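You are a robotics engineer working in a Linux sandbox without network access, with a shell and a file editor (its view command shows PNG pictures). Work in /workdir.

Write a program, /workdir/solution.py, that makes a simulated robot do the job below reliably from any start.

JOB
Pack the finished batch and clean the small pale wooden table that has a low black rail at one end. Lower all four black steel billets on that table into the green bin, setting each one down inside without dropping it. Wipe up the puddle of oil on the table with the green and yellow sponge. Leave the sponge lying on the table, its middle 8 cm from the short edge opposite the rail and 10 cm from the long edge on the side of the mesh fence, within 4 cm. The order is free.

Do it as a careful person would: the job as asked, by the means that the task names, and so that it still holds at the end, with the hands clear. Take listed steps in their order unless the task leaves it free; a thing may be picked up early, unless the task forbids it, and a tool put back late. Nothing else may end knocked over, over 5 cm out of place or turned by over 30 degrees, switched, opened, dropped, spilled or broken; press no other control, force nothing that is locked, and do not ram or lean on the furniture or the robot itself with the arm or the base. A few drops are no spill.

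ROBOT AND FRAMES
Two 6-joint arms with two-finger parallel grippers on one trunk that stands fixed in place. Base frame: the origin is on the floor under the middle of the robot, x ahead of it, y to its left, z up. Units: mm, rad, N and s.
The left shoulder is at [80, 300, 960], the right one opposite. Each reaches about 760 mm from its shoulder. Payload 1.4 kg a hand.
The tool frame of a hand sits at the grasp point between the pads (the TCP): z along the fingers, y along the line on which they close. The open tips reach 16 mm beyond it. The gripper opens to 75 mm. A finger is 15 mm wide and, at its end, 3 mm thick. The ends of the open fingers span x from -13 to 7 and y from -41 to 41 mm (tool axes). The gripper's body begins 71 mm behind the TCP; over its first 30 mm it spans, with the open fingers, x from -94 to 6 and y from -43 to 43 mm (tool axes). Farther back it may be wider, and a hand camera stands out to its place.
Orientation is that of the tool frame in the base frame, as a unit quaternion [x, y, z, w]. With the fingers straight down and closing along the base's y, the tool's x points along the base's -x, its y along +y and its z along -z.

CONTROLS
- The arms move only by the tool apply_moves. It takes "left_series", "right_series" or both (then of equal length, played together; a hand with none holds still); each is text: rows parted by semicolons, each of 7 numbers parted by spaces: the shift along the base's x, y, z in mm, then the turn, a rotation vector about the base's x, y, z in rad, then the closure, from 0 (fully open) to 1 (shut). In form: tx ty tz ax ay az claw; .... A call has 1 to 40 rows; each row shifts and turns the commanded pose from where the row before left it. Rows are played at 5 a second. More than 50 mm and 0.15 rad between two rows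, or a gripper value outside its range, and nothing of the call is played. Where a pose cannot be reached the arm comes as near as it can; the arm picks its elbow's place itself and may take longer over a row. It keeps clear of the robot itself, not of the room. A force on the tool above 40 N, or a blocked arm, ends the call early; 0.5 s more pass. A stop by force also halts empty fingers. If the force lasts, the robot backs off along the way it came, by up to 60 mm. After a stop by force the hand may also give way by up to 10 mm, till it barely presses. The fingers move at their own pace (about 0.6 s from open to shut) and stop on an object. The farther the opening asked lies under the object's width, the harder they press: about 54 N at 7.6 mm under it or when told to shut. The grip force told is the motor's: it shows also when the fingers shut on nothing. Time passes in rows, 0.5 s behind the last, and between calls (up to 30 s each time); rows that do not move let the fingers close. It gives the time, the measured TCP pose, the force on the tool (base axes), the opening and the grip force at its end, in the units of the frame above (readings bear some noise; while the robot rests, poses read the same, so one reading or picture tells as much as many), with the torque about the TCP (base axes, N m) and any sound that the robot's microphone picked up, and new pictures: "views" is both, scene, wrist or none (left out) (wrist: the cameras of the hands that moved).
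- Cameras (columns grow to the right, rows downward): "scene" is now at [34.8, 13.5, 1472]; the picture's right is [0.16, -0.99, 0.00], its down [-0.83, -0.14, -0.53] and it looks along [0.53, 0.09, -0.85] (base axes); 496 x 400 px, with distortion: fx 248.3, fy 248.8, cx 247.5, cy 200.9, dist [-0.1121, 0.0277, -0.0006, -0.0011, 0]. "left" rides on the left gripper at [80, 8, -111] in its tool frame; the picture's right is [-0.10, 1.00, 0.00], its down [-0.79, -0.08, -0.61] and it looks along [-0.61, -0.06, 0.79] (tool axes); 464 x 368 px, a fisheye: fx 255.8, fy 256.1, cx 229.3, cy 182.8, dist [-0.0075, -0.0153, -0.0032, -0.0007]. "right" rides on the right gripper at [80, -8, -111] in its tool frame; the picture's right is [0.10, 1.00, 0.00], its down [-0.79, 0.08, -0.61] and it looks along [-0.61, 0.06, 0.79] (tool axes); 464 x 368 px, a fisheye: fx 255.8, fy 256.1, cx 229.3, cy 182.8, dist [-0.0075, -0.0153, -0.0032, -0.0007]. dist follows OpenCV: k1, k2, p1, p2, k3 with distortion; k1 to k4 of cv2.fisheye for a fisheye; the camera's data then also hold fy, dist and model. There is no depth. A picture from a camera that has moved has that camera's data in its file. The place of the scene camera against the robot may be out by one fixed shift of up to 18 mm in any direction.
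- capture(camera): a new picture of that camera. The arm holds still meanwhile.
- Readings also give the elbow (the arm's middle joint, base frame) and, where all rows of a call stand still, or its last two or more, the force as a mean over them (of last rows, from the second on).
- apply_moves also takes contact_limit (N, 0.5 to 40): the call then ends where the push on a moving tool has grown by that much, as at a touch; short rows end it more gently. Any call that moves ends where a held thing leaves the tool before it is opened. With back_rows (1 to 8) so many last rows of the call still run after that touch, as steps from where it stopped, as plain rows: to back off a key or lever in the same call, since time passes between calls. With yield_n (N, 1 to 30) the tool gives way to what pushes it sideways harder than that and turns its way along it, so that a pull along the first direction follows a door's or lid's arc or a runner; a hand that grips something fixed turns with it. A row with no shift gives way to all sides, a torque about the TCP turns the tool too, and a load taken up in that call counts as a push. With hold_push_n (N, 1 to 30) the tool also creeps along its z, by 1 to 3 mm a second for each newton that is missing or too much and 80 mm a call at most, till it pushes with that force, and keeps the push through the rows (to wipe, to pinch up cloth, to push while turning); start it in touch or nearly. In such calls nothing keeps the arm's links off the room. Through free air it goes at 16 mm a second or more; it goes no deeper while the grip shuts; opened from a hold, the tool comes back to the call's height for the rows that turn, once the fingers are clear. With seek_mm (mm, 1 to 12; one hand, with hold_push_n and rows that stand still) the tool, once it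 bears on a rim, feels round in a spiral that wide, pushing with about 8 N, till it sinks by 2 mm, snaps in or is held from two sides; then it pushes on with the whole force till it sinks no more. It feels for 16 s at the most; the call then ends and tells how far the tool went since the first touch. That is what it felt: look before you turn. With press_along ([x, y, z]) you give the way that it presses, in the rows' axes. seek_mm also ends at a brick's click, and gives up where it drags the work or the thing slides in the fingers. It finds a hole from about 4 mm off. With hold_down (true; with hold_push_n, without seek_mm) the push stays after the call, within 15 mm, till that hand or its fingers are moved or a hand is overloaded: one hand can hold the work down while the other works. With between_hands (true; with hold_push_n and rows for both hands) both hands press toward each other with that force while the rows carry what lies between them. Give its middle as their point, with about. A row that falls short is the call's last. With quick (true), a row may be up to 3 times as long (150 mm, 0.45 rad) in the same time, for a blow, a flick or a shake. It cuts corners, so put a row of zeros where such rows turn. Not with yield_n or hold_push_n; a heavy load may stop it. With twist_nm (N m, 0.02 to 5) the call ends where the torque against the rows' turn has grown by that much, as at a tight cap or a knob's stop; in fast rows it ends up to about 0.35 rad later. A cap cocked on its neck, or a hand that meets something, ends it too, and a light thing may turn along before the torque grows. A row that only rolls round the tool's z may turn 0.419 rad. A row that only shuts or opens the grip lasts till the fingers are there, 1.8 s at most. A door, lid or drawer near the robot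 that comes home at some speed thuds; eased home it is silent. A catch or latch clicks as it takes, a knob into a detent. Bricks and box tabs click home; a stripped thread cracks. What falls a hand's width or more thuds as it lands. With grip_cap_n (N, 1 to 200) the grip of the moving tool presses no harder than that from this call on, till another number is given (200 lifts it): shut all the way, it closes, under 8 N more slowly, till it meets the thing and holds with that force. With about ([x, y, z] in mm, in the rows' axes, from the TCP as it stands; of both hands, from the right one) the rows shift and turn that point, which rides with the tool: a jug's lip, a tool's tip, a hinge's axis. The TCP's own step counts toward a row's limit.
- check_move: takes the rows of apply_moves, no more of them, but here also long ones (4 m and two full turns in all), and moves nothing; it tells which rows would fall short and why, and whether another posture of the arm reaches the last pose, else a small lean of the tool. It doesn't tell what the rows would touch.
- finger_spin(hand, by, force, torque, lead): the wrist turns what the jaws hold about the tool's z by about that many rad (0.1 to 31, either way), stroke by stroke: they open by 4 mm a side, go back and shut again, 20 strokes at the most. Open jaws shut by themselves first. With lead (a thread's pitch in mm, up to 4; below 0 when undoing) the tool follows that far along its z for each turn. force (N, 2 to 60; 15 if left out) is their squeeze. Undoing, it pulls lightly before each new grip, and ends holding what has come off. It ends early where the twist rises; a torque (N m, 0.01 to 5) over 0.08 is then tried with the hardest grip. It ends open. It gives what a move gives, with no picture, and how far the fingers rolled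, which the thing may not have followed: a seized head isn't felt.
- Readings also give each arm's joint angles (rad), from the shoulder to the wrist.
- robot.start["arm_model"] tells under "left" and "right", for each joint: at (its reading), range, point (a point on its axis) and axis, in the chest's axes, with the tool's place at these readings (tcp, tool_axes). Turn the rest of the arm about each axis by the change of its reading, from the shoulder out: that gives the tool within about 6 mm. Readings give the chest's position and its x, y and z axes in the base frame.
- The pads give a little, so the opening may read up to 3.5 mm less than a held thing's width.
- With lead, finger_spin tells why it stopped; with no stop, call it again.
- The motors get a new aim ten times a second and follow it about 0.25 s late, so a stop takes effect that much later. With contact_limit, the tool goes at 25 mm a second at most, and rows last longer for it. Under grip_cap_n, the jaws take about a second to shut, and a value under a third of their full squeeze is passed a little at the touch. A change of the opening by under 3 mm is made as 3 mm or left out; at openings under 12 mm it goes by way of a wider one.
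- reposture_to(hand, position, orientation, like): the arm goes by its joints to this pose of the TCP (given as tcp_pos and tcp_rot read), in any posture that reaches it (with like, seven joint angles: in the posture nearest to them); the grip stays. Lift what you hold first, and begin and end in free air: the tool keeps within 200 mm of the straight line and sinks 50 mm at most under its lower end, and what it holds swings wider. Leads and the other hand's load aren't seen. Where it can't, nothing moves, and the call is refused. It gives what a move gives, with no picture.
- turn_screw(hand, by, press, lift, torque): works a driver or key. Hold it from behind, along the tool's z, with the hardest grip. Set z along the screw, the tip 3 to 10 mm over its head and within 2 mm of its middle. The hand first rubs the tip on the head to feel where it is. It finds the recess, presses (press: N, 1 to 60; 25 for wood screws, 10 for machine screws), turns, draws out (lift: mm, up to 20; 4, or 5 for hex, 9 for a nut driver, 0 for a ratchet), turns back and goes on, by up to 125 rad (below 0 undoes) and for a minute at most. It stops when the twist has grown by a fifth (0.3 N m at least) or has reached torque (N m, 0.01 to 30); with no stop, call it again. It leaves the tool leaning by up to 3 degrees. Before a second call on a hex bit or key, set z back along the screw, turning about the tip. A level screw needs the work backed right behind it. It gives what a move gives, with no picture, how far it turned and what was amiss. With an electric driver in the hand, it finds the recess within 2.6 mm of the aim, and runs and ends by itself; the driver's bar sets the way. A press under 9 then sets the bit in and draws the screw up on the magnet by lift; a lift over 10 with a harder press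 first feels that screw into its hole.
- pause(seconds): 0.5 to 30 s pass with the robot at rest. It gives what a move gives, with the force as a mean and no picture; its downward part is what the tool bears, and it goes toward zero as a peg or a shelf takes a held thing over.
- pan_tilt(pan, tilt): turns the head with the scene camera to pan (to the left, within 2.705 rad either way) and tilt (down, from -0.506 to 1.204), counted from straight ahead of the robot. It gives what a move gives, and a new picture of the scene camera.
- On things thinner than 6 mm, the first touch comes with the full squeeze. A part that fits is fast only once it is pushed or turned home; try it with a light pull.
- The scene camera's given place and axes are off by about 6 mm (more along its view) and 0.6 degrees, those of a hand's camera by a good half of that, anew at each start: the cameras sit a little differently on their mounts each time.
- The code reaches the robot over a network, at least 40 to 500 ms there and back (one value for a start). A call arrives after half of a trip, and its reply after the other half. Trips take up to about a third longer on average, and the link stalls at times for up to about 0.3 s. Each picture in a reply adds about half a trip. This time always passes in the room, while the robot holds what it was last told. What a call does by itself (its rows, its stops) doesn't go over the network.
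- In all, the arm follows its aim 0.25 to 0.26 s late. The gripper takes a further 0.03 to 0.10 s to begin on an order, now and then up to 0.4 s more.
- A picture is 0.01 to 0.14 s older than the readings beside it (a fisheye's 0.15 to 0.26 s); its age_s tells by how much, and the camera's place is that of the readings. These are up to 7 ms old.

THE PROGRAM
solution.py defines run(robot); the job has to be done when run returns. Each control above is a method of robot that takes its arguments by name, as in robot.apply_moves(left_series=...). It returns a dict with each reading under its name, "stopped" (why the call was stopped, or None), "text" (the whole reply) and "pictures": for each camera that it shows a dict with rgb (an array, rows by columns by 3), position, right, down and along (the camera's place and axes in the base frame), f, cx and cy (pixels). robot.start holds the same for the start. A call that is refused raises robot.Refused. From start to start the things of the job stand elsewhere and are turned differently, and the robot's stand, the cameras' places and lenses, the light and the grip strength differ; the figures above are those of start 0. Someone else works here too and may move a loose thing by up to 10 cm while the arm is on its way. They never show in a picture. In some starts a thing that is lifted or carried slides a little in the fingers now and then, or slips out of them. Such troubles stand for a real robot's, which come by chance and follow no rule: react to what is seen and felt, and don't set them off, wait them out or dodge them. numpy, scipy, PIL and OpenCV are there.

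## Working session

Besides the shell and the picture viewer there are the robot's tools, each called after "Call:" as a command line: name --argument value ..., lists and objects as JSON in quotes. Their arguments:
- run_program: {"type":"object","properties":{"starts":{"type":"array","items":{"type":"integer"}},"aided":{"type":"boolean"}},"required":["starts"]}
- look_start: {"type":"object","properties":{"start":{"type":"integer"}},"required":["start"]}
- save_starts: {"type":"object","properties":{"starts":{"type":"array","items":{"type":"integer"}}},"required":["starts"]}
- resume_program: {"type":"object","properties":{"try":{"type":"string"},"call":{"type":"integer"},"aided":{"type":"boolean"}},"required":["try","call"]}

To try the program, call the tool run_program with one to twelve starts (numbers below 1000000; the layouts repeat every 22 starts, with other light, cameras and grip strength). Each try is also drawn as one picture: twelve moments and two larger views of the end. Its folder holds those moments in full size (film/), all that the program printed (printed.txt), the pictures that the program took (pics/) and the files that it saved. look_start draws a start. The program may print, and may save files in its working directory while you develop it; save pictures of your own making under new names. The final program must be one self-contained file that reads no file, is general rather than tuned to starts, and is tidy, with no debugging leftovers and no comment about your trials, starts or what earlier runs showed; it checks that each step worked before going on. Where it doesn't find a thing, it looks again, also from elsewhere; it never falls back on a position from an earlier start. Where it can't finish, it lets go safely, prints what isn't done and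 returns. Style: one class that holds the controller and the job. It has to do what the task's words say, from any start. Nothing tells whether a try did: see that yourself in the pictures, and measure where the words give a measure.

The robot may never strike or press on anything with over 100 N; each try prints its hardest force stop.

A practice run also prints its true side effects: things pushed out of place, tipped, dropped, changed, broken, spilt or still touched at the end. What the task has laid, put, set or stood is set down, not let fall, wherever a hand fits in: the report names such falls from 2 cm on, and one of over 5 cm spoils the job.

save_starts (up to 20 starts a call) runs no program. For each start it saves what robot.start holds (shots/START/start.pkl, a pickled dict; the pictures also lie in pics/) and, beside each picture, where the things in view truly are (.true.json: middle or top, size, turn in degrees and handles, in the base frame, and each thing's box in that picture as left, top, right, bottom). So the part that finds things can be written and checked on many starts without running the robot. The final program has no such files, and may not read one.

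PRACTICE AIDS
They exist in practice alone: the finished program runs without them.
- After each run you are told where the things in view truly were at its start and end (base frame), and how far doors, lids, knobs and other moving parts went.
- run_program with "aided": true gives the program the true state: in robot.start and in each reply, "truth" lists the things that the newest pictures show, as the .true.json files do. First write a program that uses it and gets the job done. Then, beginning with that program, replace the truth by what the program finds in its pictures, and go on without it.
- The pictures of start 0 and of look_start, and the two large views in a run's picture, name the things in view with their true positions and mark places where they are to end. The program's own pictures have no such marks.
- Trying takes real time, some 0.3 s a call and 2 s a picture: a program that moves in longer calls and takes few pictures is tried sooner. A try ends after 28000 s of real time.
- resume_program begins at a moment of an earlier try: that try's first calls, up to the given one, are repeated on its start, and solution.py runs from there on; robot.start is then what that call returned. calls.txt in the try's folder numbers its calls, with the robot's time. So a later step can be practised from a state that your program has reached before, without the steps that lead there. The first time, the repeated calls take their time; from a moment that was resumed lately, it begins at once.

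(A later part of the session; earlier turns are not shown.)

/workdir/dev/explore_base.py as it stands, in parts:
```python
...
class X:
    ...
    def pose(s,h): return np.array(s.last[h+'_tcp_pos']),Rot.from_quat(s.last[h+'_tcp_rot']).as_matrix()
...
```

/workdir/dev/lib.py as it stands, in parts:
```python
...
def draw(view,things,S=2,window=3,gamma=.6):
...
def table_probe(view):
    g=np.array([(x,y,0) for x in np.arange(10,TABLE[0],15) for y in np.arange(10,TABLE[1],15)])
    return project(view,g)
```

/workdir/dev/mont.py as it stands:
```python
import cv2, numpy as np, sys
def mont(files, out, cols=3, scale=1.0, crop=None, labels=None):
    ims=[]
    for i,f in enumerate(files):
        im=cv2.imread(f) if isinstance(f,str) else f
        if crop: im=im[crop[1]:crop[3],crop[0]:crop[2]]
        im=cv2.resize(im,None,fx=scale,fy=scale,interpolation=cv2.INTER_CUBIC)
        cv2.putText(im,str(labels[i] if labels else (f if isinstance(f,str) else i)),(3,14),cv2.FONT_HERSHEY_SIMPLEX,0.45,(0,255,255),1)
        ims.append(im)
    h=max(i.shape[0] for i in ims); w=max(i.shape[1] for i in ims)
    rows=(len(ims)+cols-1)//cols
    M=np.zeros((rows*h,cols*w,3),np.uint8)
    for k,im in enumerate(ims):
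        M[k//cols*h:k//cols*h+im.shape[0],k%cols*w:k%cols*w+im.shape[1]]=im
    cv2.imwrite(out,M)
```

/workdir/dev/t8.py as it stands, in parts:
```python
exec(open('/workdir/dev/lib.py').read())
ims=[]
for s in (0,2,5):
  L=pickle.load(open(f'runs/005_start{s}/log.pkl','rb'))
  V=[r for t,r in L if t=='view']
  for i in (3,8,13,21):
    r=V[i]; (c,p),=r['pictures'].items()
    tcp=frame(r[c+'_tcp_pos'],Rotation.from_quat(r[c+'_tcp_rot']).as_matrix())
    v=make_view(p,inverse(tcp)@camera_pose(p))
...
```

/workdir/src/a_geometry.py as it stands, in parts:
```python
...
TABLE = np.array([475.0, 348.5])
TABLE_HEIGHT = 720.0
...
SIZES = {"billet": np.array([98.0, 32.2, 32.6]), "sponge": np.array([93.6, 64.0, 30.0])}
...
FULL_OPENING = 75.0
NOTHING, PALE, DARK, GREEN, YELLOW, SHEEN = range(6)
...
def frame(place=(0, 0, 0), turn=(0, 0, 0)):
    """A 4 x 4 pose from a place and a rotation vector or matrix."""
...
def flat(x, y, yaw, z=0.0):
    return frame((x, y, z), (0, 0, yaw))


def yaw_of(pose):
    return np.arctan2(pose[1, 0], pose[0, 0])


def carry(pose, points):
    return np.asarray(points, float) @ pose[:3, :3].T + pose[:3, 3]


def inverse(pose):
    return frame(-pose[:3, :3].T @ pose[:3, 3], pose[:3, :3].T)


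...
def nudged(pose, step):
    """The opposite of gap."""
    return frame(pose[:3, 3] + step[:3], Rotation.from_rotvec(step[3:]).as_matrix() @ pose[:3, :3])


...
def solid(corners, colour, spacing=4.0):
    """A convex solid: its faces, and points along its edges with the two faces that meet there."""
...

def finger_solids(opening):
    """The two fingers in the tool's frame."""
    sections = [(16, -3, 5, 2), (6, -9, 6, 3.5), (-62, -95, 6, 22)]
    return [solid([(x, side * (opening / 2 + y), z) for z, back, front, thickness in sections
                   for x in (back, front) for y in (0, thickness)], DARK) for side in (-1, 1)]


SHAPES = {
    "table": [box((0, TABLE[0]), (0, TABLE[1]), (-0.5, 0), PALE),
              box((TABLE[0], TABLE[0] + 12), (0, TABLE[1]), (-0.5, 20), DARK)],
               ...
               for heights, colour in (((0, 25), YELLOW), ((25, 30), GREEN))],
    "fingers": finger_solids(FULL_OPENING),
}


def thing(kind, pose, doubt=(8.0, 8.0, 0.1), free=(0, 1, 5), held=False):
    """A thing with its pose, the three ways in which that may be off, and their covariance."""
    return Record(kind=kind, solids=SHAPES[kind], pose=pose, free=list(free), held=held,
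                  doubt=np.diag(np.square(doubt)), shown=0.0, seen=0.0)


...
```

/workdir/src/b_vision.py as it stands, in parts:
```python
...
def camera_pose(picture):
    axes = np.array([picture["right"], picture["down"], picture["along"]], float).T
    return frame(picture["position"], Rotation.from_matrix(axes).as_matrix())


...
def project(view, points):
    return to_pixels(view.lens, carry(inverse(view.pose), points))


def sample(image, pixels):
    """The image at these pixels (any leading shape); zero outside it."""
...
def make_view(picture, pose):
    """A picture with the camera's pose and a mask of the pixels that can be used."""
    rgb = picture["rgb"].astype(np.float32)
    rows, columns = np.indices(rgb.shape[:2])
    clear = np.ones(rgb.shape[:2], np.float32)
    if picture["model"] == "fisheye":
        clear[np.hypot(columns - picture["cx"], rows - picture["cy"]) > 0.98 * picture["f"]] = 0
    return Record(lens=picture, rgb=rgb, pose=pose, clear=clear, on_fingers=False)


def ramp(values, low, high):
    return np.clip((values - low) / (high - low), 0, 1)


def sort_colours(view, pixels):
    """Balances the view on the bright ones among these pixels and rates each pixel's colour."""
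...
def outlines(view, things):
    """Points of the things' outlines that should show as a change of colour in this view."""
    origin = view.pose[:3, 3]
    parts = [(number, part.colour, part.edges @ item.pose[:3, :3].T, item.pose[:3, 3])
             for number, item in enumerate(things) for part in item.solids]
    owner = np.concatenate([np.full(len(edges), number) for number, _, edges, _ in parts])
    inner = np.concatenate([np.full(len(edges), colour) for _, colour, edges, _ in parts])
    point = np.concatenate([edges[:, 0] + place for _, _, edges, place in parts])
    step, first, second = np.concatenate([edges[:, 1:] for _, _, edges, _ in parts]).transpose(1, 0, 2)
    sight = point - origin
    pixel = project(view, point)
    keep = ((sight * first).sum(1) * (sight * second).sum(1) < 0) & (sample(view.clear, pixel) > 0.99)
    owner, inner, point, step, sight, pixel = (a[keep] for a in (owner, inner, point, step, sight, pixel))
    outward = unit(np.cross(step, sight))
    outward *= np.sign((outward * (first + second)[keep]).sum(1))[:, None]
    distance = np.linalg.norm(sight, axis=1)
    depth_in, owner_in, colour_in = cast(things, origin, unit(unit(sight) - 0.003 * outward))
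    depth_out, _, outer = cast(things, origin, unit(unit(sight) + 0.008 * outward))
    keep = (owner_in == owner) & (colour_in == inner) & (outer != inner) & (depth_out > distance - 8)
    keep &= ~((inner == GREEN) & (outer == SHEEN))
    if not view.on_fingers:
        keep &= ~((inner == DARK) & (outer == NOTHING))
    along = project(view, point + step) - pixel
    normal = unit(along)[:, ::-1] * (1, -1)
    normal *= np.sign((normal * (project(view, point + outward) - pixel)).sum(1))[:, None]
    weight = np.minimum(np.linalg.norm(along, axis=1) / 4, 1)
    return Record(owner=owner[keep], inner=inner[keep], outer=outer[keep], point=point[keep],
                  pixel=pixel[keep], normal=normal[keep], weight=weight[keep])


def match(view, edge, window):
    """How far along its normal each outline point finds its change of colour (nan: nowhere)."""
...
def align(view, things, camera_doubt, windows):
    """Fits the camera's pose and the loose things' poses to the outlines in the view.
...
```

View /workdir/dev/m0.png

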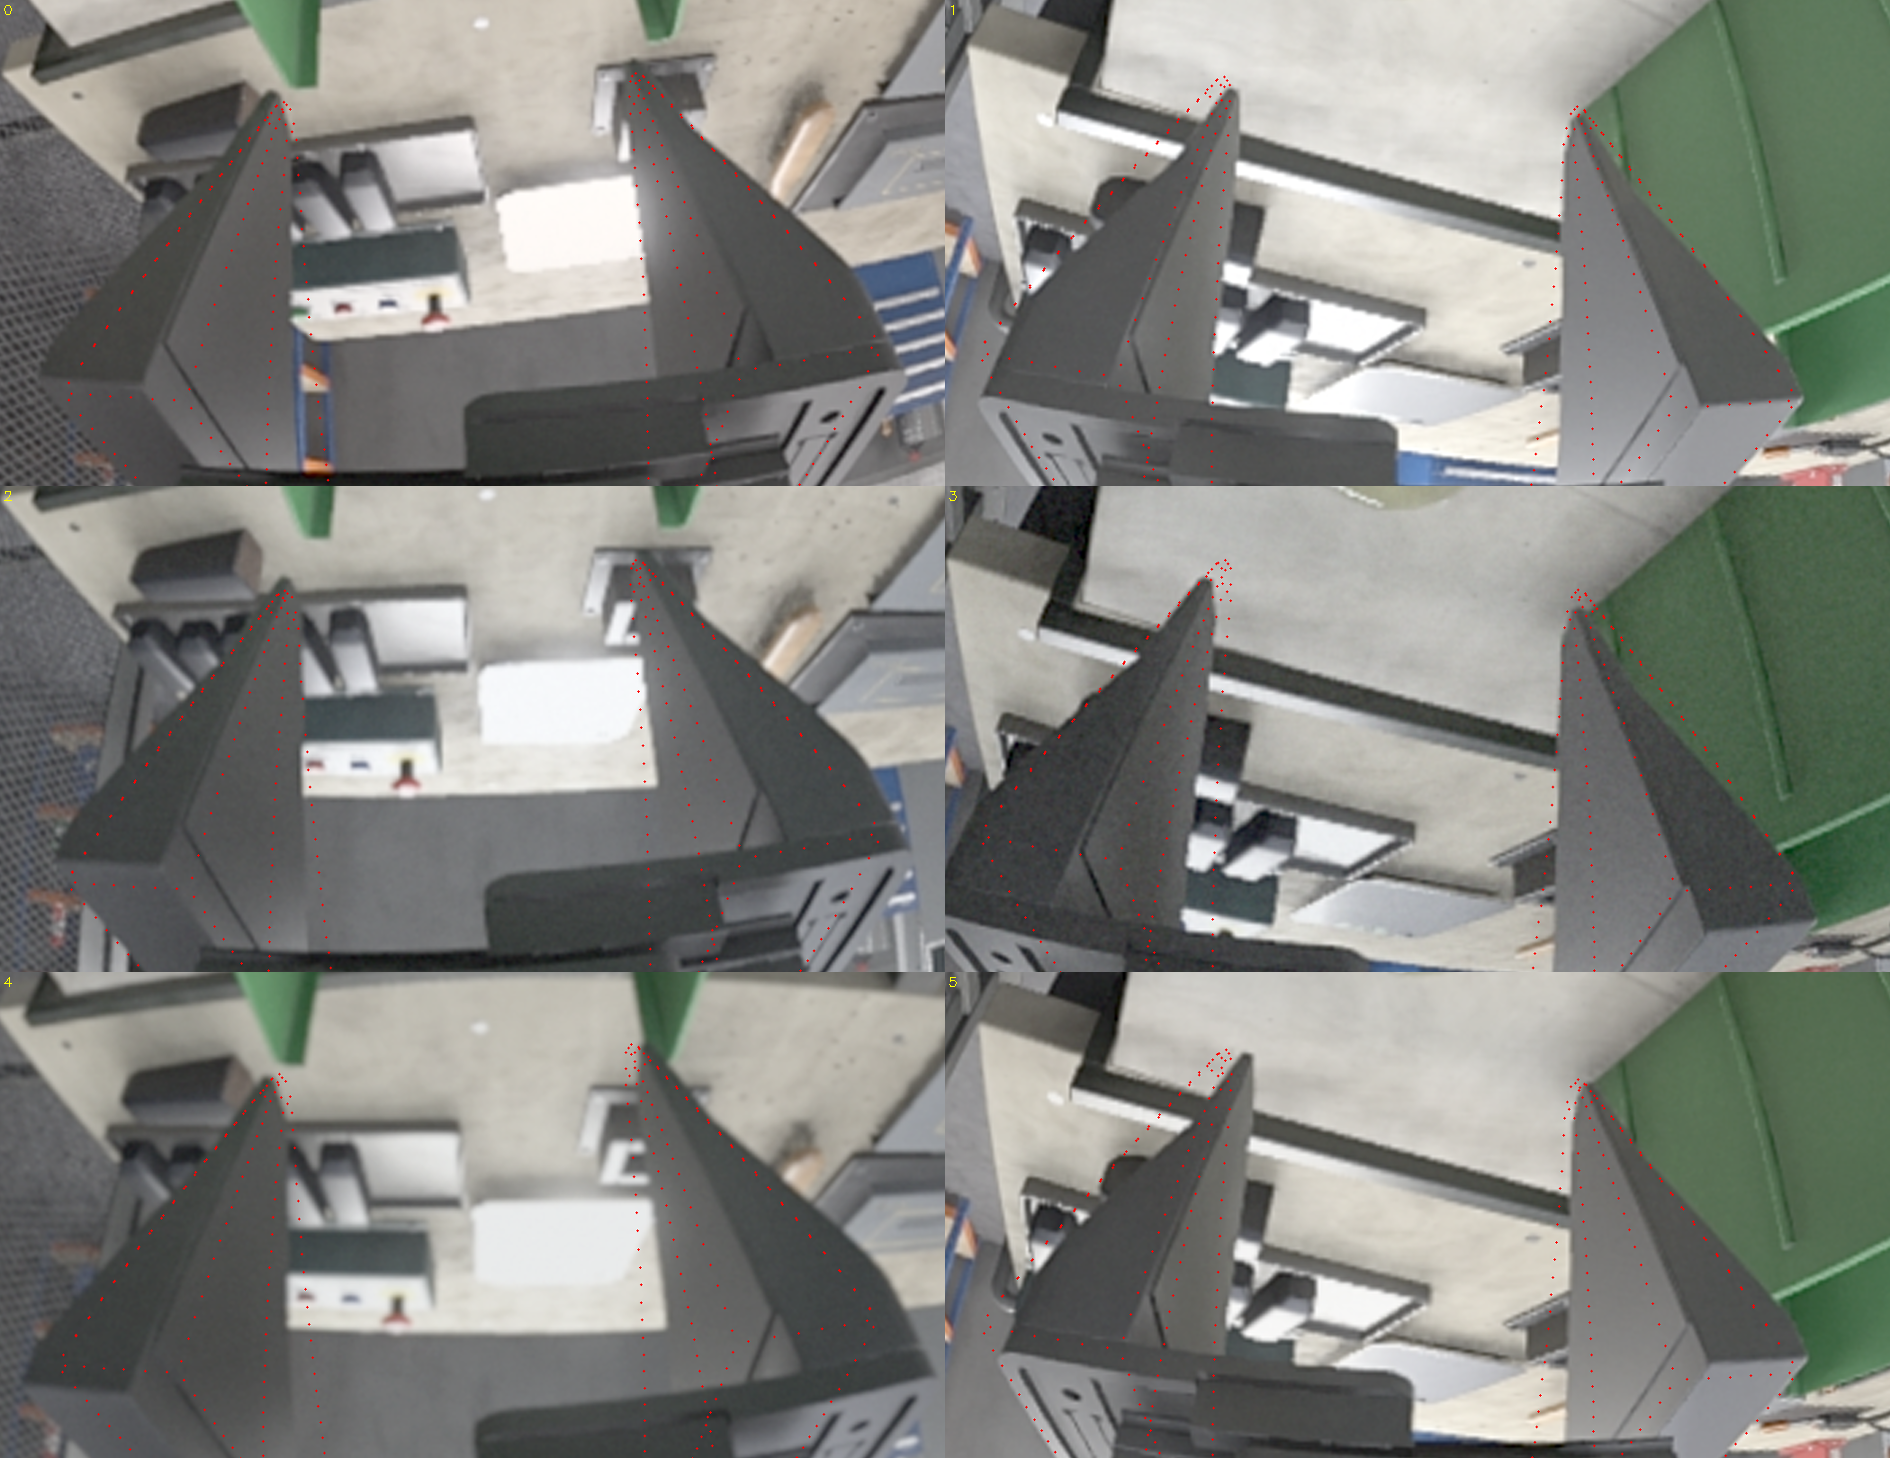

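```bash
cd /workdir && cat > dev/t9.py <<'EOF'
exec(open('/workdir/dev/lib.py').read())
from scipy.spatial import cKDTree
P=dict(f0=4.,b0=-2,t0=2.,f1=6.,b1=-9,t1=3.,f2=7.,b2=-45,t2=8.,f3=7.,b3=-95,t3=23.,inn=0.)
def build(P):
    p=Record(**P)
    secs=[(16,p.b0,p.f0,p.t0),(6,p.b1,p.f1,p.t1),(-25,p.b2,p.f2,p.t2),(-62,p.b3,p.f3,p.t3)]
    S=[solid([(x,s*(37.5+p.inn+y),z) for z,b,f,t in part for x in(b,f) for y in(0,t)],DARK,2.) for s in(-1,1) for part in (secs[:2],secs[1:3],secs[2:])]
    f=thing('fingers',np.eye(4),(0,0,0)); f.solids=S
    bg=thing('table',np.eye(4),(0,0,0)); bg.solids=[box((-9000,9000),(-9000,9000),(300,301),PALE),box((-301,-300),(-9000,9000),(-9000,9000),PALE)]
    for b in bg.solids: b.edges=b.edges[:1]
    return [f,bg]
_box=box
def box(xs,ys,zs,c): return solid(list(product(xs,ys,zs)),c,1e4)
V=[]
for s in (0,2,5):
  L=pickle.load(open(f'runs/005_start{s}/log.pkl','rb'))
  for h in('left','right'):
    R=[r for t,r in L if t=='view' and h in r['pictures']]
    r=R[0]; p=dict(r['pictures'][h]); st=np.array([x['pictures'][h]['rgb'] for x in R]).astype(float).mean(-1)
    g=np.percentile(st,88,axis=0); g=np.minimum(g,np.percentile(g[100:140,150:310],30)); p['rgb']=np.repeat(g[...,None],3,-1).astype('uint8')
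    tcp=frame(r[h+'_tcp_pos'],Rotation.from_quat(r[h+'_tcp_rot']).as_matrix())
    v=make_view(p,inverse(tcp)@camera_pose(p)); v.clear[235:]=0; v.nom=v.pose.copy()
    sort_colours(v,np.array([(x,y) for x in range(150,310,5) for y in range(100,140,5)],float)); V.append(v)
keys=list(P); H={k:.4 for k in keys}
def resid(e,pts,key):
    d,i=cKDTree(np.c_[e.pixel,e.normal*8]).query(key)
    return np.where(d<8,((pts-e.pixel[i])*e.normal[i]).sum(1),np.nan)
D=np.diag([2.,2,2,.003,.003,.003])**2; P0=dict(P)
for it in range(8):
    th=build(P); alts=[build(dict(P,**{k:P[k]+H[k]})) for k in keys]
    A=np.eye(len(keys))*.1; b=np.array([(P[k]-P0[k])*.1 for k in keys]); tot=[]
    for v in V:
        v.pose=v.nom.copy(); align(v,th,D,(14,10,6,4,3,3))
        e=outlines(v,th); m=match(v,e,4); ok=~np.isnan(m); pts=(e.pixel+m[:,None]*e.normal)[ok]
        key=np.c_[pts,e.normal[ok]*8]; r=resid(e,pts,key)
        Js=np.stack([(resid(outlines(v,a),pts,key)-r)/H[k] for a,k in zip(alts,keys)],1)
        Jc=[]
        for k in range(6):
            d=np.zeros(6); d[k]=.3 if k<3 else .002; vv=Record(**vars(v)); vv.pose=nudged(v.pose,d); Jc.append((resid(outlines(vv,th),pts,key)-r)/d[k])
        J=np.c_[Js,np.array(Jc).T]; good=np.isfinite(J).all(1)&np.isfinite(r); J=J[good]; r=r[good]
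        w=e.weight[ok][good]/(1+(r/.8)**2); N=J.T@(w[:,None]*J); g=J.T@(w*r); n=len(keys)
        Di=np.linalg.inv(D); K=N[:n,n:]@np.linalg.inv(N[n:,n:]+Di); A+=N[:n,:n]-K@N[n:,:n]; b+=g[:n]-K@(g[n:]+Di@gap(v.nom,v.pose)); tot.append(np.median(abs(r)))
    d=-np.linalg.solve(A,b)
    for k,x in zip(keys,d): P[k]=round(float(P[k]+x),2)
    print(np.mean(tot).round(3),P,flush=True)
for v in V: g=gap(v.nom,v.pose); print(g[:3],np.degrees(g[3:]))
th=build(P)
mont([draw(v,th,S=3)[360:780,180:1230] for v in V],'dev/m0.png',cols=2,scale=.9)
EOF
python dev/t9.py
```

```text
1.104 {'f0': 3.62, 'b0': 1.48, 't0': 2.54, 'f1': 6.53, 'b1': -9.65, 't1': 2.08, 'f2': 9.11, 'b2': -36.11, 't2': 6.99, 'f3': 8.35, 'b3': -95.0, 't3': 23.11, 'inn': -0.4}
0.446 {'f0': 3.14, 'b0': 2.38, 't0': 2.85, 'f1': 6.14, 'b1': -9.72, 't1': 2.48, 'f2': 9.68, 'b2': -33.53, 't2': 6.44, 'f3': 8.14, 'b3': -95.0, 't3': 23.72, 'inn': -0.54}
0.394 {'f0': 2.95, 'b0': 2.9, 't0': 3.39, 'f1': 5.94, 'b1': -10.14, 't1': 2.86, 'f2': 10.29, 'b2': -32.74, 't2': 6.01, 'f3': 8.43, 'b3': -95.0, 't3': 23.72, 'inn': -0.53}
0.364 {'f0': 6.13, 'b0': 0.13, 't0': 2.0, 'f1': 5.62, 'b1': -8.61, 't1': 3.51, 'f2': 10.88, 'b2': -31.04, 't2': 5.85, 'f3': 8.81, 'b3': -95.0, 't3': 23.8, 'inn': -0.91}
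0.365 {'f0': 7.56, 'b0': 0.91, 't0': 0.9, 'f1': 5.75, 'b1': -9.36, 't1': 3.5, 'f2': 11.0, 'b2': -31.61, 't2': 5.83, 'f3': 8.58, 'b3': -95.0, 't3': 24.26, 'inn': -0.62}
0.351 {'f0': 7.07, 'b0': 1.81, 't0': 1.36, 'f1': 5.48, 'b1': -9.06, 't1': 3.79, 'f2': 11.06, 'b2': -31.58, 't2': 5.86, 'f3': 8.4, 'b3': -95.0, 't3': 24.55, 'inn': -0.68}
0.365 {'f0': 6.18, 'b0': 2.53, 't0': 1.61, 'f1': 5.06, 'b1': -9.28, 't1': 4.05, 'f2': 10.76, 'b2': -31.66, 't2': 6.03, 'f3': 8.25, 'b3': -95.0, 't3': 24.61, 'inn': -0.67}
0.368 {'f0': 6.63, 'b0': 2.92, 't0': 1.33, 'f1': 4.94, 'b1': -9.68, 't1': 4.23, 'f2': 10.82, 'b2': -31.79, 't2': 6.08, 'f3': 8.28, 'b3': -95.0, 't3': 24.7, 'inn': -0.56}
[-3.2  1.1 -1.7] [-0.1 -0.1  0. ]
[ 3.2 -1.6 -4.4] [0. 0. 0.]
[-2.7 -0.7 -2.7] [ 0.  -0.1  0. ]
[-0.2  2.1  3.7] [ 0.1  0.  -0.1]
[-4.6 -1.3  5.4] [-0.1 -0.   0.1]
[ 2.7 -3.  -6.4] [ 0.2  0.  -0. ]
```

View /workdir/dev/m0.png

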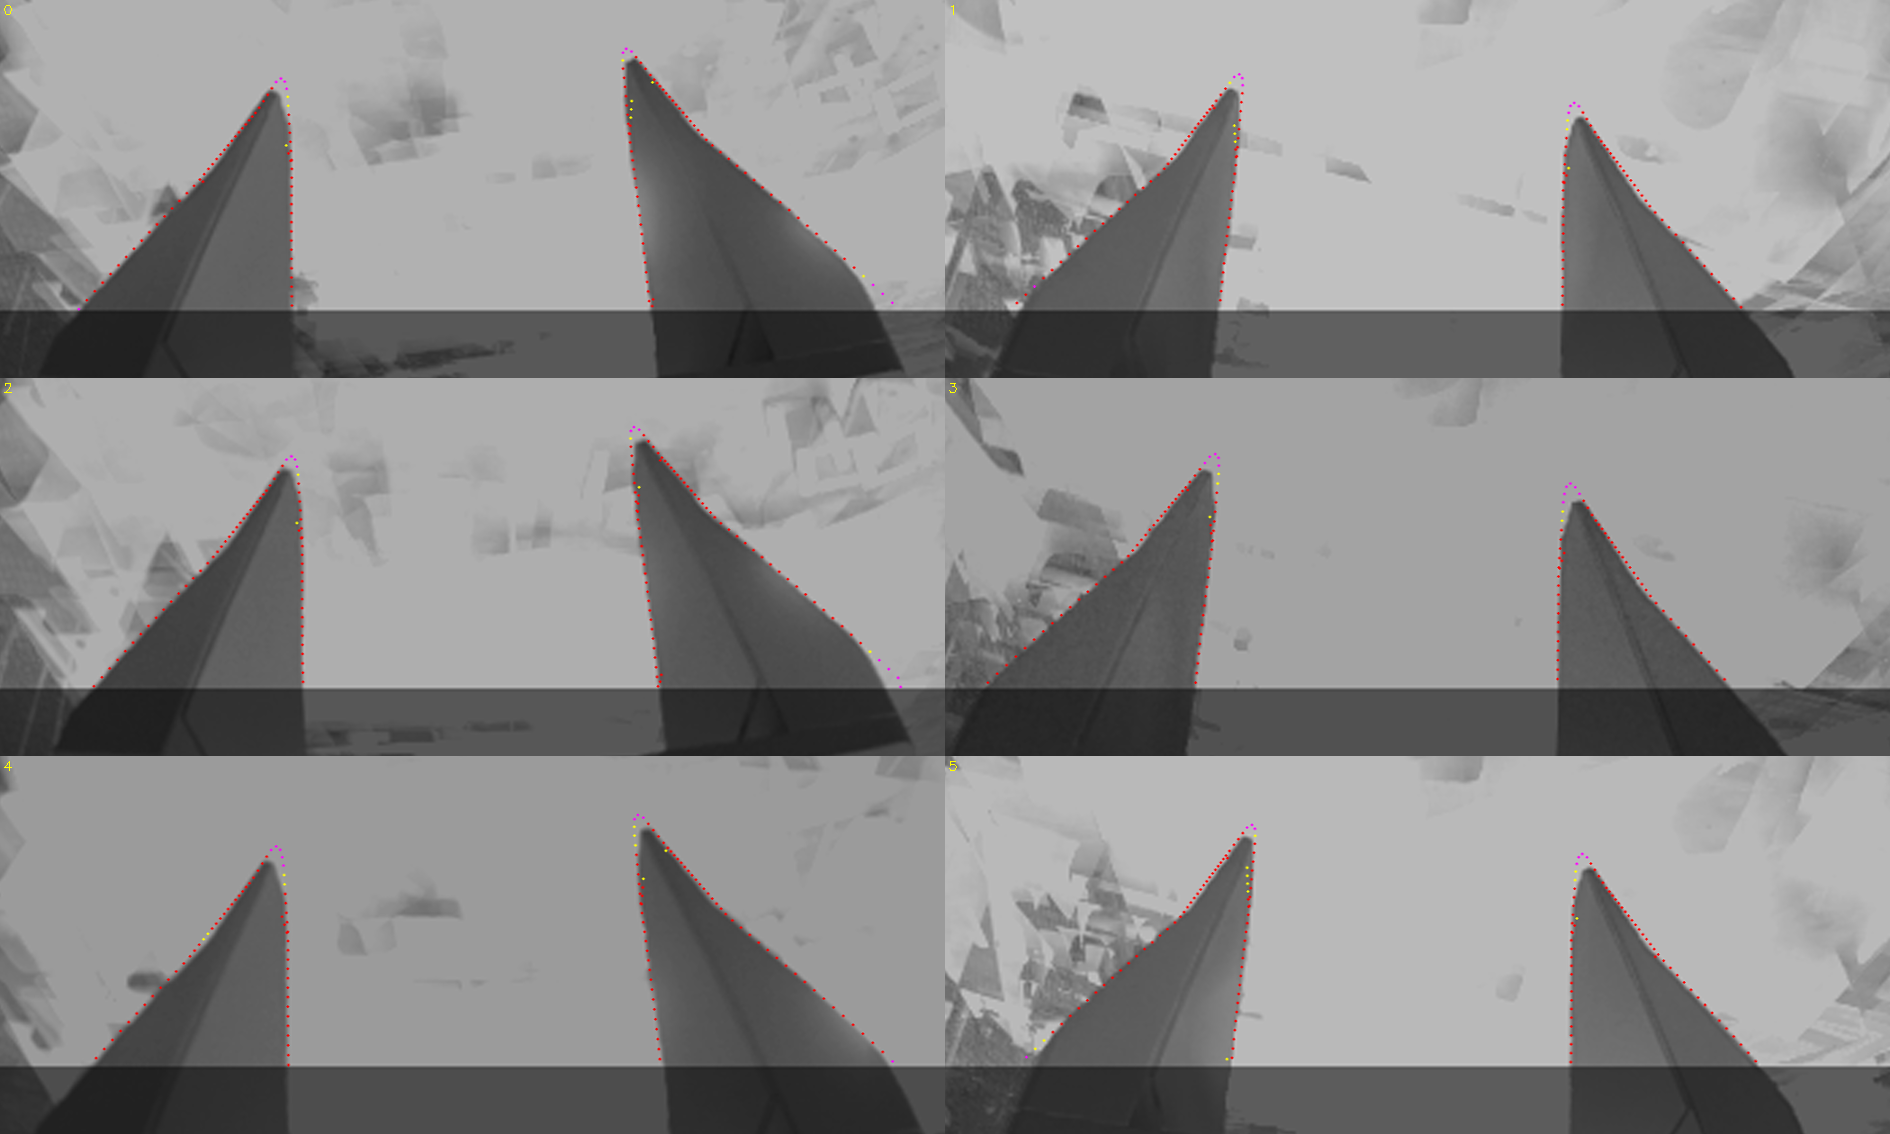

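```bash
cd /workdir && python - <<'EOF'
s=open('dev/t9.py').read()
s=s.replace("P=dict(f0=4.,b0=-2,t0=2.,f1=6.,b1=-9,t1=3.,f2=7.,b2=-45,t2=8.,f3=7.,b3=-95,t3=23.,inn=0.)","P=dict(z0=14,f0=2.5,b0=-3,t0=2.,b1=-10,z1=3,z2=-20,b2=-28,t2=6.,f3=8.,t3=24.)")
s=s.replace("secs=[(16,p.b0,p.f0,p.t0),(6,p.b1,p.f1,p.t1),(-25,p.b2,p.f2,p.t2),(-62,p.b3,p.f3,p.t3)]","zs=(p.z0,p.z1,p.z2,-62); f=lambda z:np.interp(z,(-62,p.z0),(p.f3,p.f0)); secs=[(p.z0,p.b0,p.f0,p.t0),(p.z1,p.b1,f(p.z1),np.interp(p.z1,(p.z2,p.z0),(p.t2,p.t0))),(p.z2,p.b2,f(p.z2),p.t2),(-62,-95,p.f3,p.t3)]")
s=s.replace("37.5+p.inn+y","37.5+y").replace("v.clear[235:]=0","v.clear[222:]=0")
open('dev/t9.py','w').write(s)
EOF
python dev/t9.py
```

```text
0.822 {'z0': 13.06, 'f0': 5.11, 'b0': -0.8, 't0': 2.41, 'b1': -9.67, 'z1': 4.14, 'z2': -17.16, 'b2': -26.07, 't2': 7.18, 'f3': 8.54, 't3': 24.48}
0.344 {'z0': 12.04, 'f0': 5.48, 'b0': -2.18, 't0': 2.78, 'b1': -9.56, 'z1': 6.06, 'z2': -15.9, 'b2': -26.17, 't2': 7.33, 'f3': 7.85, 't3': 25.17}
0.219 {'z0': 12.47, 'f0': 5.25, 'b0': -2.5, 't0': 2.9, 'b1': -9.47, 'z1': 7.49, 'z2': -14.84, 'b2': -26.35, 't2': 7.35, 'f3': 7.07, 't3': 25.8}
0.206 {'z0': 12.77, 'f0': 5.26, 'b0': -2.46, 't0': 2.93, 'b1': -9.6, 'z1': 8.34, 'z2': -14.03, 'b2': -25.91, 't2': 7.35, 'f3': 6.65, 't3': 26.33}
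0.22 {'z0': 12.74, 'f0': 5.49, 'b0': -2.68, 't0': 2.93, 'b1': -9.64, 'z1': 8.46, 'z2': -13.64, 'b2': -25.43, 't2': 7.23, 'f3': 6.7, 't3': 26.43}
0.216 {'z0': 12.9, 'f0': 5.4, 'b0': -3.02, 't0': 2.99, 'b1': -9.22, 'z1': 8.78, 'z2': -13.29, 'b2': -25.37, 't2': 7.21, 'f3': 6.72, 't3': 26.45}
0.211 {'z0': 12.9, 'f0': 5.49, 'b0': -3.06, 't0': 3.02, 'b1': -9.25, 'z1': 8.81, 'z2': -13.0, 'b2': -25.12, 't2': 7.13, 'f3': 6.74, 't3': 26.52}
0.208 {'z0': 12.94, 'f0': 5.55, 'b0': -3.16, 't0': 3.05, 'b1': -9.28, 'z1': 8.86, 'z2': -12.74, 'b2': -24.84, 't2': 6.93, 'f3': 7.14, 't3': 26.11}
[-2.3  1.5 -2.3] [-0.  -0.1 -0. ]
[ 4.5 -2.  -4.7] [-0.   0.   0.1]
[-1.7 -0.4 -3.5] [ 0.1 -0.1 -0. ]
[0.7 1.8 3.9] [ 0.   0.1 -0. ]
[-3.8 -0.9  4.9] [-0.1  0.   0. ]
[ 3.9 -3.5 -7.1] [ 0.1  0.  -0. ]
```

View /workdir/dev/m0.png

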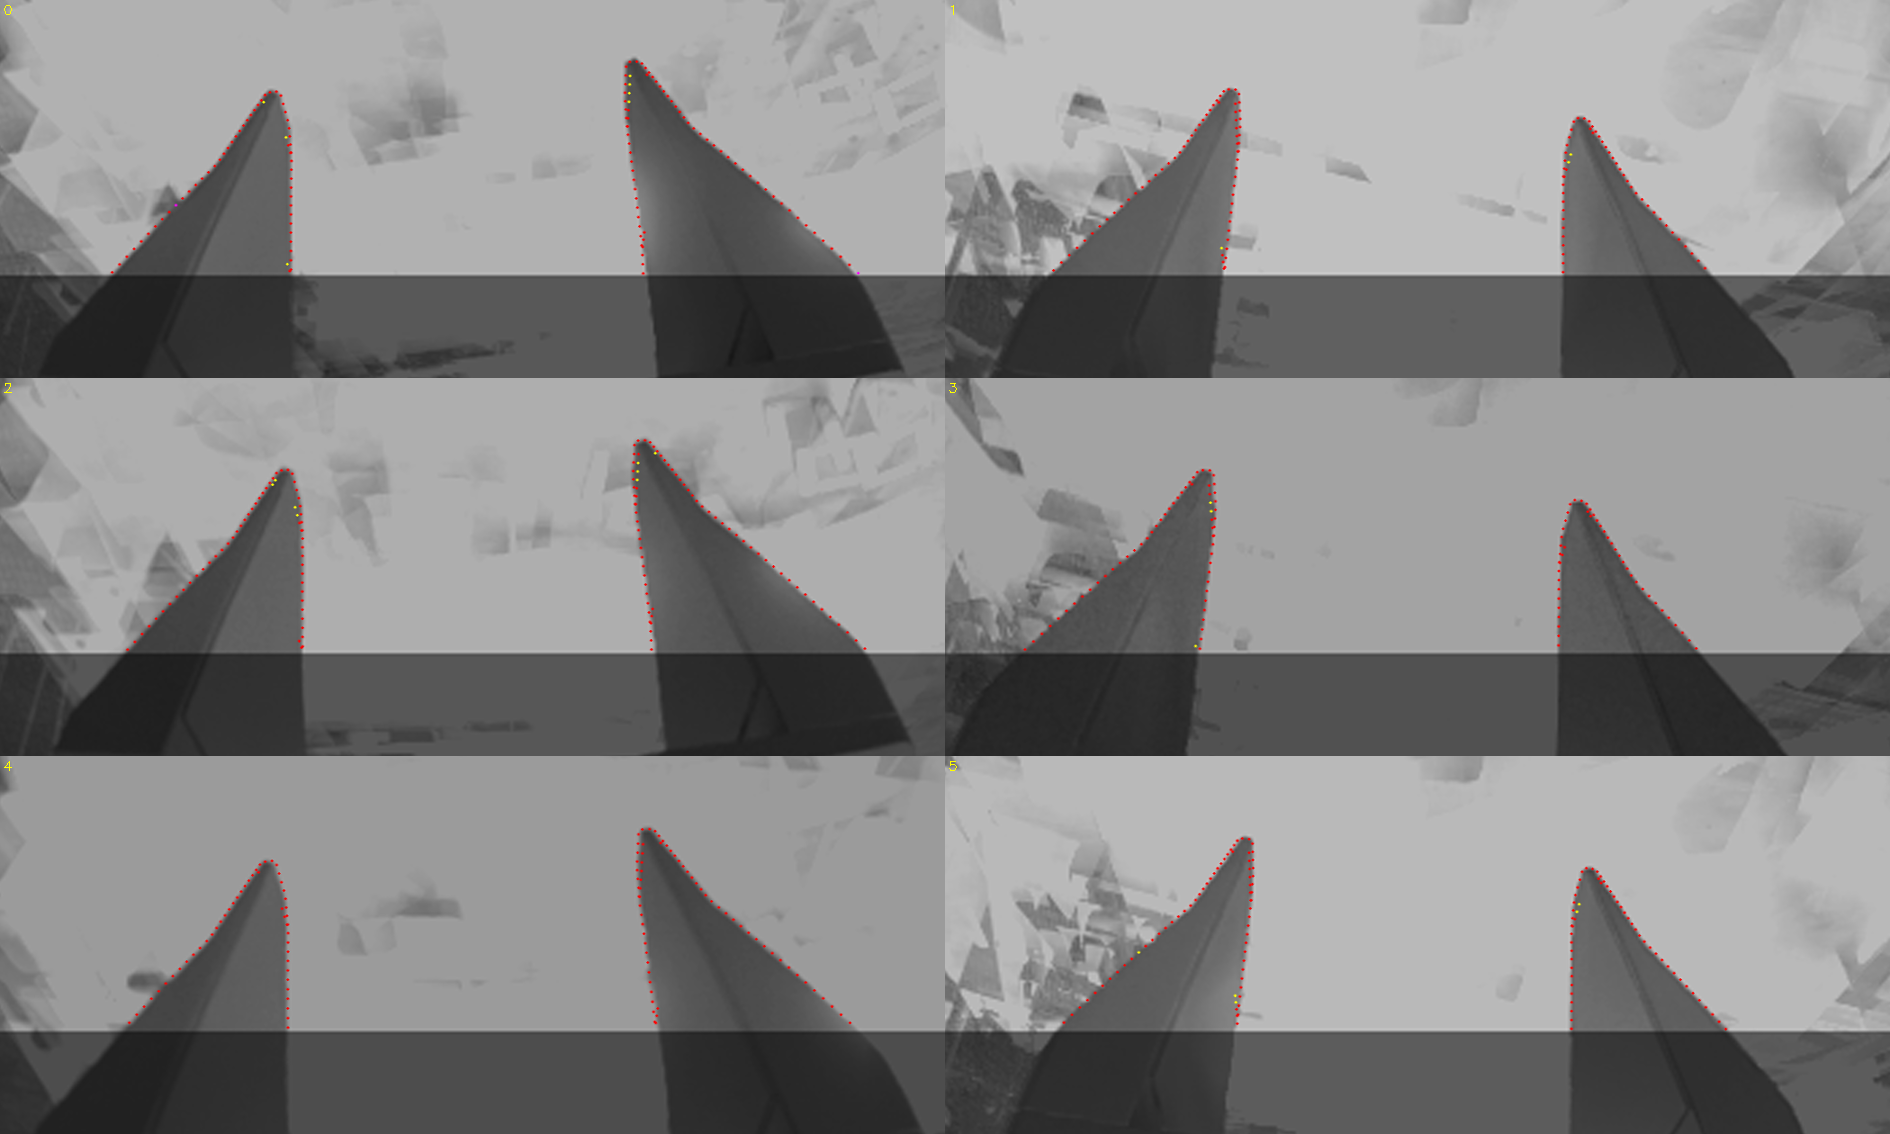

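```bash
cd /workdir
python - <<'EOF'
s=open('src/a_geometry.py').read()
a=s.index('def finger_solids'); b=s.index('SHAPES = {')
s=s[:a]+'''def finger_solids(opening):
    """The two fingers in the tool's frame, from sections (z, back, front, thickness)."""
    sections = [(15, -3.2, 5.5, 3), (10.9, -9.3, 5.6, 3.7), (-10.7, -24.8, 6.1, 6.9), (-60, -95, 7.1, 26.1)]
    return [solid([(x, side * (opening / 2 + y), z) for z, back, front, thickness in part
                   for x in (back, front) for y in (0, thickness)], DARK, 2.5)
            for side in (-1, 1) for part in (sections[:3], sections[2:])]


'''+s[b:]
s=s.replace('''    "fingers": finger_solids(FULL_OPENING),
}
''','''    "fingers": finger_solids(FULL_OPENING),
}
# The rest of a hand in the tool's frame: body, motor, wrist, the camera's stalk, the camera.
HAND = [box(*spans, DARK) for spans in (
    ((-94, 7), (-44, 44), (-101, -60)), ((-74, -14), (-30, 30), (-170, -101)),
    ((-90, 5), (-45, 45), (-240, -170)), ((-14, 64), (-15, 15), (-128, -117)),
    ((64, 98), (-28, 28), (-138, -103)))]
''')
open('src/a_geometry.py','w').write(s)
s=open('src/b_vision.py').read()
s=s.replace(", on_fingers=False)",")").replace('''    keep &= ~((inner == GREEN) & (outer == SHEEN))
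    if not view.on_fingers:
        keep &= ~((inner == DARK) & (outer == NOTHING))
''','''    keep &= ~((inner == GREEN) & (outer == SHEEN)) & ~((inner == DARK) & (outer == NOTHING))
''')
s=s.rstrip()+'''


def cover(view, placed, margin):
    """A mask of the pixels that these (solids, pose) pairs hide, grown by a margin."""
    mask = np.zeros(view.clear.shape, np.uint8)
    for solids, pose in placed:
        for part in solids:
            pixels = project(view, carry(pose, np.r_[part.corners, part.edges[:, 0]]))
            cv2.fillConvexPoly(mask, cv2.convexHull(np.clip(pixels, -2000, 2000).round().astype(np.int32)), 1)
    return cv2.dilate(mask, cv2.getStructuringElement(cv2.MORPH_ELLIPSE, (2 * margin + 1,) * 2))


def from_above(view, image, xs, ys, height):
    """The image as it lies on a level plane, on a grid of xs by ys."""
    return sample(image, project(view, np.stack(np.broadcast_arrays(xs[:, None], ys, height), -1)))


def best_place(layers, xs, ys, yaws):
    """Score and pose at which rectangles cover the most evidence.

    Each layer is (evidence on the grid of xs by ys, x span, y span, weight)."""
    pitch = xs[1] - xs[0]
    reach = int(max(np.hypot(max(map(abs, a)), max(map(abs, b))) for _, a, b, _ in layers) / pitch) + 1
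    dx, dy = np.mgrid[-reach:reach + 1, -reach:reach + 1] * pitch
    scores = np.zeros((len(yaws), len(xs), len(ys)))
    for score, yaw in zip(scores, yaws):
        own = dx * np.cos(yaw) + dy * np.sin(yaw), dy * np.cos(yaw) - dx * np.sin(yaw)
        for evidence, *spans, weight in layers:
            kernel = np.prod([ramp(np.minimum(at - low, high - at), -pitch / 2, pitch / 2)
                              for at, (low, high) in zip(own, spans)], axis=0)
            score += weight * cv2.filter2D(evidence, -1, kernel / kernel.sum(), borderType=cv2.BORDER_CONSTANT)
    turn, row, column = np.unravel_index(scores.argmax(), scores.shape)
    return scores.max(), flat(xs[row], ys[column], yaws[turn])


def find_table(view):
    """The likeliest pose of the table in a view whose pose is in the base frame."""
    xs, ys = np.arange(0, 1200, 10.0), np.arange(-800, 800, 10.0)
    bright = from_above(view, (1 - 2 * view.maps[DARK]) * view.clear, xs, ys, TABLE_HEIGHT)
    green = from_above(view, view.maps[GREEN], xs, ys, TABLE_HEIGHT)
    x, y = TABLE / 2
    layers = [(bright + green, (-x, x), (-y, y), 1), (bright, (-x - 40, -x), (-y, y), -0.25),
              (bright, (-x, x), (y, y + 40), -0.25), (bright, (-x, x), (-y - 40, -y), -0.25)]
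    _, middle = best_place(layers, xs, ys, np.radians(np.arange(-80, 81, 4)))
    return middle @ frame((-x, -y, TABLE_HEIGHT))


def find_thing(view, kind, others):
    """Score (-1 to 1) and pose of the likeliest thing of this kind on the table, besides the others."""
    xs, ys = (np.arange(-60, size + 60, 4.0) for size in TABLE)
    on_table = np.outer(abs(xs - TABLE[0] / 2) < TABLE[0] / 2, abs(ys - TABLE[1] / 2) < TABLE[1] / 2)
    unexplained = view.clear * (1 - cover(view, [(item.solids, item.pose) for item in others], 1))
    colour = view.maps[DARK] if kind == "billet" else view.maps[GREEN] + view.maps[YELLOW]
    evidence = ((2 * colour - 1) * unexplained).astype(np.float32)
    x, y, z = (114, 71, 66) if kind == "bin" else SIZES[kind] / (2, 2, 1) - 2
    foot, top = (from_above(view, evidence, xs, ys, height) for height in (2, z))
    foot = np.where(on_table, foot, np.float32(-0.5))
    layers = [(foot, (-x, x), (-y, y), 0.5), (top, (-x, x), (-y, y), 0.5)]
    return best_place(layers, xs, ys, np.radians(np.arange(-90, 90, 6)))
'''
open('src/b_vision.py','w').write(s)
EOF
cat > dev/t10.py <<'EOF'
exec(open('/workdir/dev/lib.py').read())
import time
ims=[]
for s in range(int(sys.argv[1]),int(sys.argv[2])):
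    S=pickle.load(open(f'shots/{s}/start.pkl','rb')); p=S['pictures']['scene']; T=json.load(open(f'shots/{s}/pics/000_scene.true.json'))['things']
    t0=time.time()
    v=make_view(p,camera_pose(p)); sort_colours(v,np.zeros((1,2)))
    tb=find_table(v); v.pose=inverse(tb)@v.pose; sort_colours(v,table_probe(v)); read=v.pose
    th=[thing('table',np.eye(4),(0,0,0))]; sc=[]
    D=np.diag([15,15,15,.02,.02,.06])**2
    for k in ['bin','sponge']+['billet']*5:
        c,pose=find_thing(v,k,th[1:]); sc.append(round(float(c),2))
        if c>.5: th.append(thing(k,pose))
    align(v,th,D,(10,6,4,3,3))
    base=camera_pose(p)@inverse(v.pose)
    print(s,'%.1fs'%(time.time()-t0),base[:3,3],np.degrees(yaw_of(base)).round(1),sc,[round(float(t.seen),2) for t in th],[(t.pose[:2,3].round().astype(int).tolist(),round(np.degrees(yaw_of(t.pose)))) for t in th[1:3]])
    c=project(v,np.array([240,175,0.])).astype(int); ims.append(draw(v,th,S=2)[max(0,2*c[1]-190):2*c[1]+190,max(0,2*c[0]-190):2*c[0]+190])
mont(ims[:20],'dev/m0.png',cols=5)
EOF
python dev/t10.py 2 22
```

```text
2 0.9s [ 245.6 -183.6  732.2] -0.5 [1.0, 0.71, 0.92, 0.86, 0.85, 0.82, 0.36] [0.94, 0.96, 0.7, 1.0, 1.0, 1.0, 1.0] [([290, 263], 0), ([233, 84], -5)]
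3 1.1s [ 246.7 -182.4  743.4] -0.4 [1.0, 0.98, 0.9, 0.9, 0.87, 0.85, 0.29] [1.0, 0.96, 0.99, 1.0, 1.0, 1.0, 1.0] [([289, 263], -1), ([217, 74], -90)]
4 1.0s [ 246.9 -181.5  735.4] -0.2 [1.0, 0.98, 0.97, 0.96, 0.93, 0.9, 0.32] [1.0, 0.92, 1.0, 1.0, 1.0, 1.0, 1.0] [([290, 263], 0), ([218, 74], -90)]
5 1.2s [ 247.8 -191.   737.2] -0.3 [1.0, 0.98, 0.98, 0.97, 0.94, 0.94, 0.34] [1.0, 0.92, 1.0, 1.0, 1.0, 1.0, 1.0] [([288, 264], 0), ([217, 75], -90)]
6 1.2s [ 237.7 -186.8  722.9] 0.2 [1.0, 0.98, 0.98, 0.96, 0.92, 0.91, 0.47] [1.0, 0.96, 1.0, 1.0, 1.0, 1.0, 1.0] [([288, 263], 0), ([217, 74], -91)]
7 1.2s [ 231.2 -185.   731.2] -0.3 [1.0, 0.75, 0.91, 0.87, 0.85, 0.81, 0.51] [0.97, 0.95, 0.74, 1.0, 1.0, 1.0, 1.0, 0.25] [([289, 266], 0), ([233, 91], -1)]
8 1.4s [ 245.2 -186.2  737. ] 0.2 [1.0, 0.98, 0.93, 0.87, 0.86, 0.83, 0.33] [1.0, 0.95, 0.99, 1.0, 1.0, 1.0, 1.0] [([290, 264], 0), ([219, 74], -90)]
9 1.2s [ 247.  -171.1  727.7] -0.9 [1.0, 0.98, 0.89, 0.89, 0.86, 0.85, 0.36] [1.0, 0.93, 0.98, 1.0, 1.0, 1.0, 1.0] [([290, 263], 0), ([218, 74], -90)]
10 0.9s [ 245.6 -179.2  713.2] -0.2 [1.0, 0.97, 0.93, 0.88, 0.87, 0.87, 0.36] [1.0, 0.89, 1.0, 1.0, 1.0, 1.0, 1.0] [([287, 264], 0), ([216, 75], -90)]
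11 1.3s [ 236.9 -177.6  733.3] -0.1 [1.0, 0.99, 0.96, 0.96, 0.94, 0.91, 0.27] [1.0, 0.91, 1.0, 1.0, 1.0, 1.0, 1.0] [([288, 264], -1), ([217, 75], -90)]
12 1.3s [ 239.1 -191.7  734.8] 0.4 [1.0, 0.99, 0.9, 0.89, 0.87, 0.85, 0.31] [1.0, 0.9, 0.99, 1.0, 1.0, 1.0, 1.0] [([289, 265], 0), ([218, 75], -90)]
13 1.3s [ 233.6 -187.7  725.7] 0.4 [1.0, 0.97, 0.87, 0.84, 0.83, 0.82, 0.25] [1.0, 0.96, 1.0, 1.0, 1.0, 1.0, 1.0] [([288, 265], 0), ([217, 76], -90)]
14 1.3s [ 259.3 -185.7  720.3] 0.3 [1.0, 0.97, 0.89, 0.88, 0.87, 0.86, 0.27] [0.74, 0.92, 0.93, 1.0, 1.0, 1.0, 1.0] [([294, 258], -1), ([221, 66], -91)]
15 1.3s [ 255.5 -173.8  734.1] -0.0 [1.0, 0.94, 0.89, 0.89, 0.86, 0.85, 0.39] [0.8, 0.93, 0.84, 1.0, 0.67, 1.0, 1.0] [([288, 261], -1), ([217, 73], -91)]
16 1.3s [ 248.4 -168.1  729.4] 0.7 [1.0, 0.92, 0.94, 0.87, 0.85, 0.84, 0.43] [0.8, 0.95, 0.82, 1.0, 1.0, 1.0, 1.0] [([289, 261], 0), ([217, 72], -90)]
17 1.3s [ 252.  -193.5  733.4] -0.4 [1.0, 0.98, 0.89, 0.88, 0.85, 0.83, 0.38] [0.99, 0.95, 1.0, 0.7, 1.0, 1.0, 1.0] [([289, 263], 0), ([218, 74], -90)]
18 1.2s [ 243.1 -181.5  738.3] -0.2 [1.0, 0.77, 0.88, 0.83, 0.82, 0.75, 0.33] [0.91, 0.95, 0.73, 1.0, 1.0, 0.58, 1.0] [([289, 263], -1), ([218, 74], -87)]
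19 1.2s [ 243.7 -187.9  723.7] -0.2 [1.0, 0.96, 0.77, 0.7, 0.69, 0.59, 0.25] [1.0, 0.96, 0.99, 1.0, 1.0, 1.0, 1.0] [([289, 263], 0), ([217, 76], -91)]
20 1.2s [ 240.6 -183.2  730.7] 0.1 [1.0, 0.98, 0.9, 0.9, 0.9, 0.86, 0.31] [1.0, 0.96, 1.0, 1.0, 1.0, 1.0, 1.0] [([291, 266], 0), ([219, 75], -90)]
21 1.1s [ 299.6 -239.9  734.6] -0.3 [1.0, 0.98, 0.93, 0.88, 0.87, 0.8, 0.33] [1.0, 0.93, 1.0, 1.0, 1.0, 1.0, 0.61] [([290, 264], 0), ([218, 74], -90)]
```

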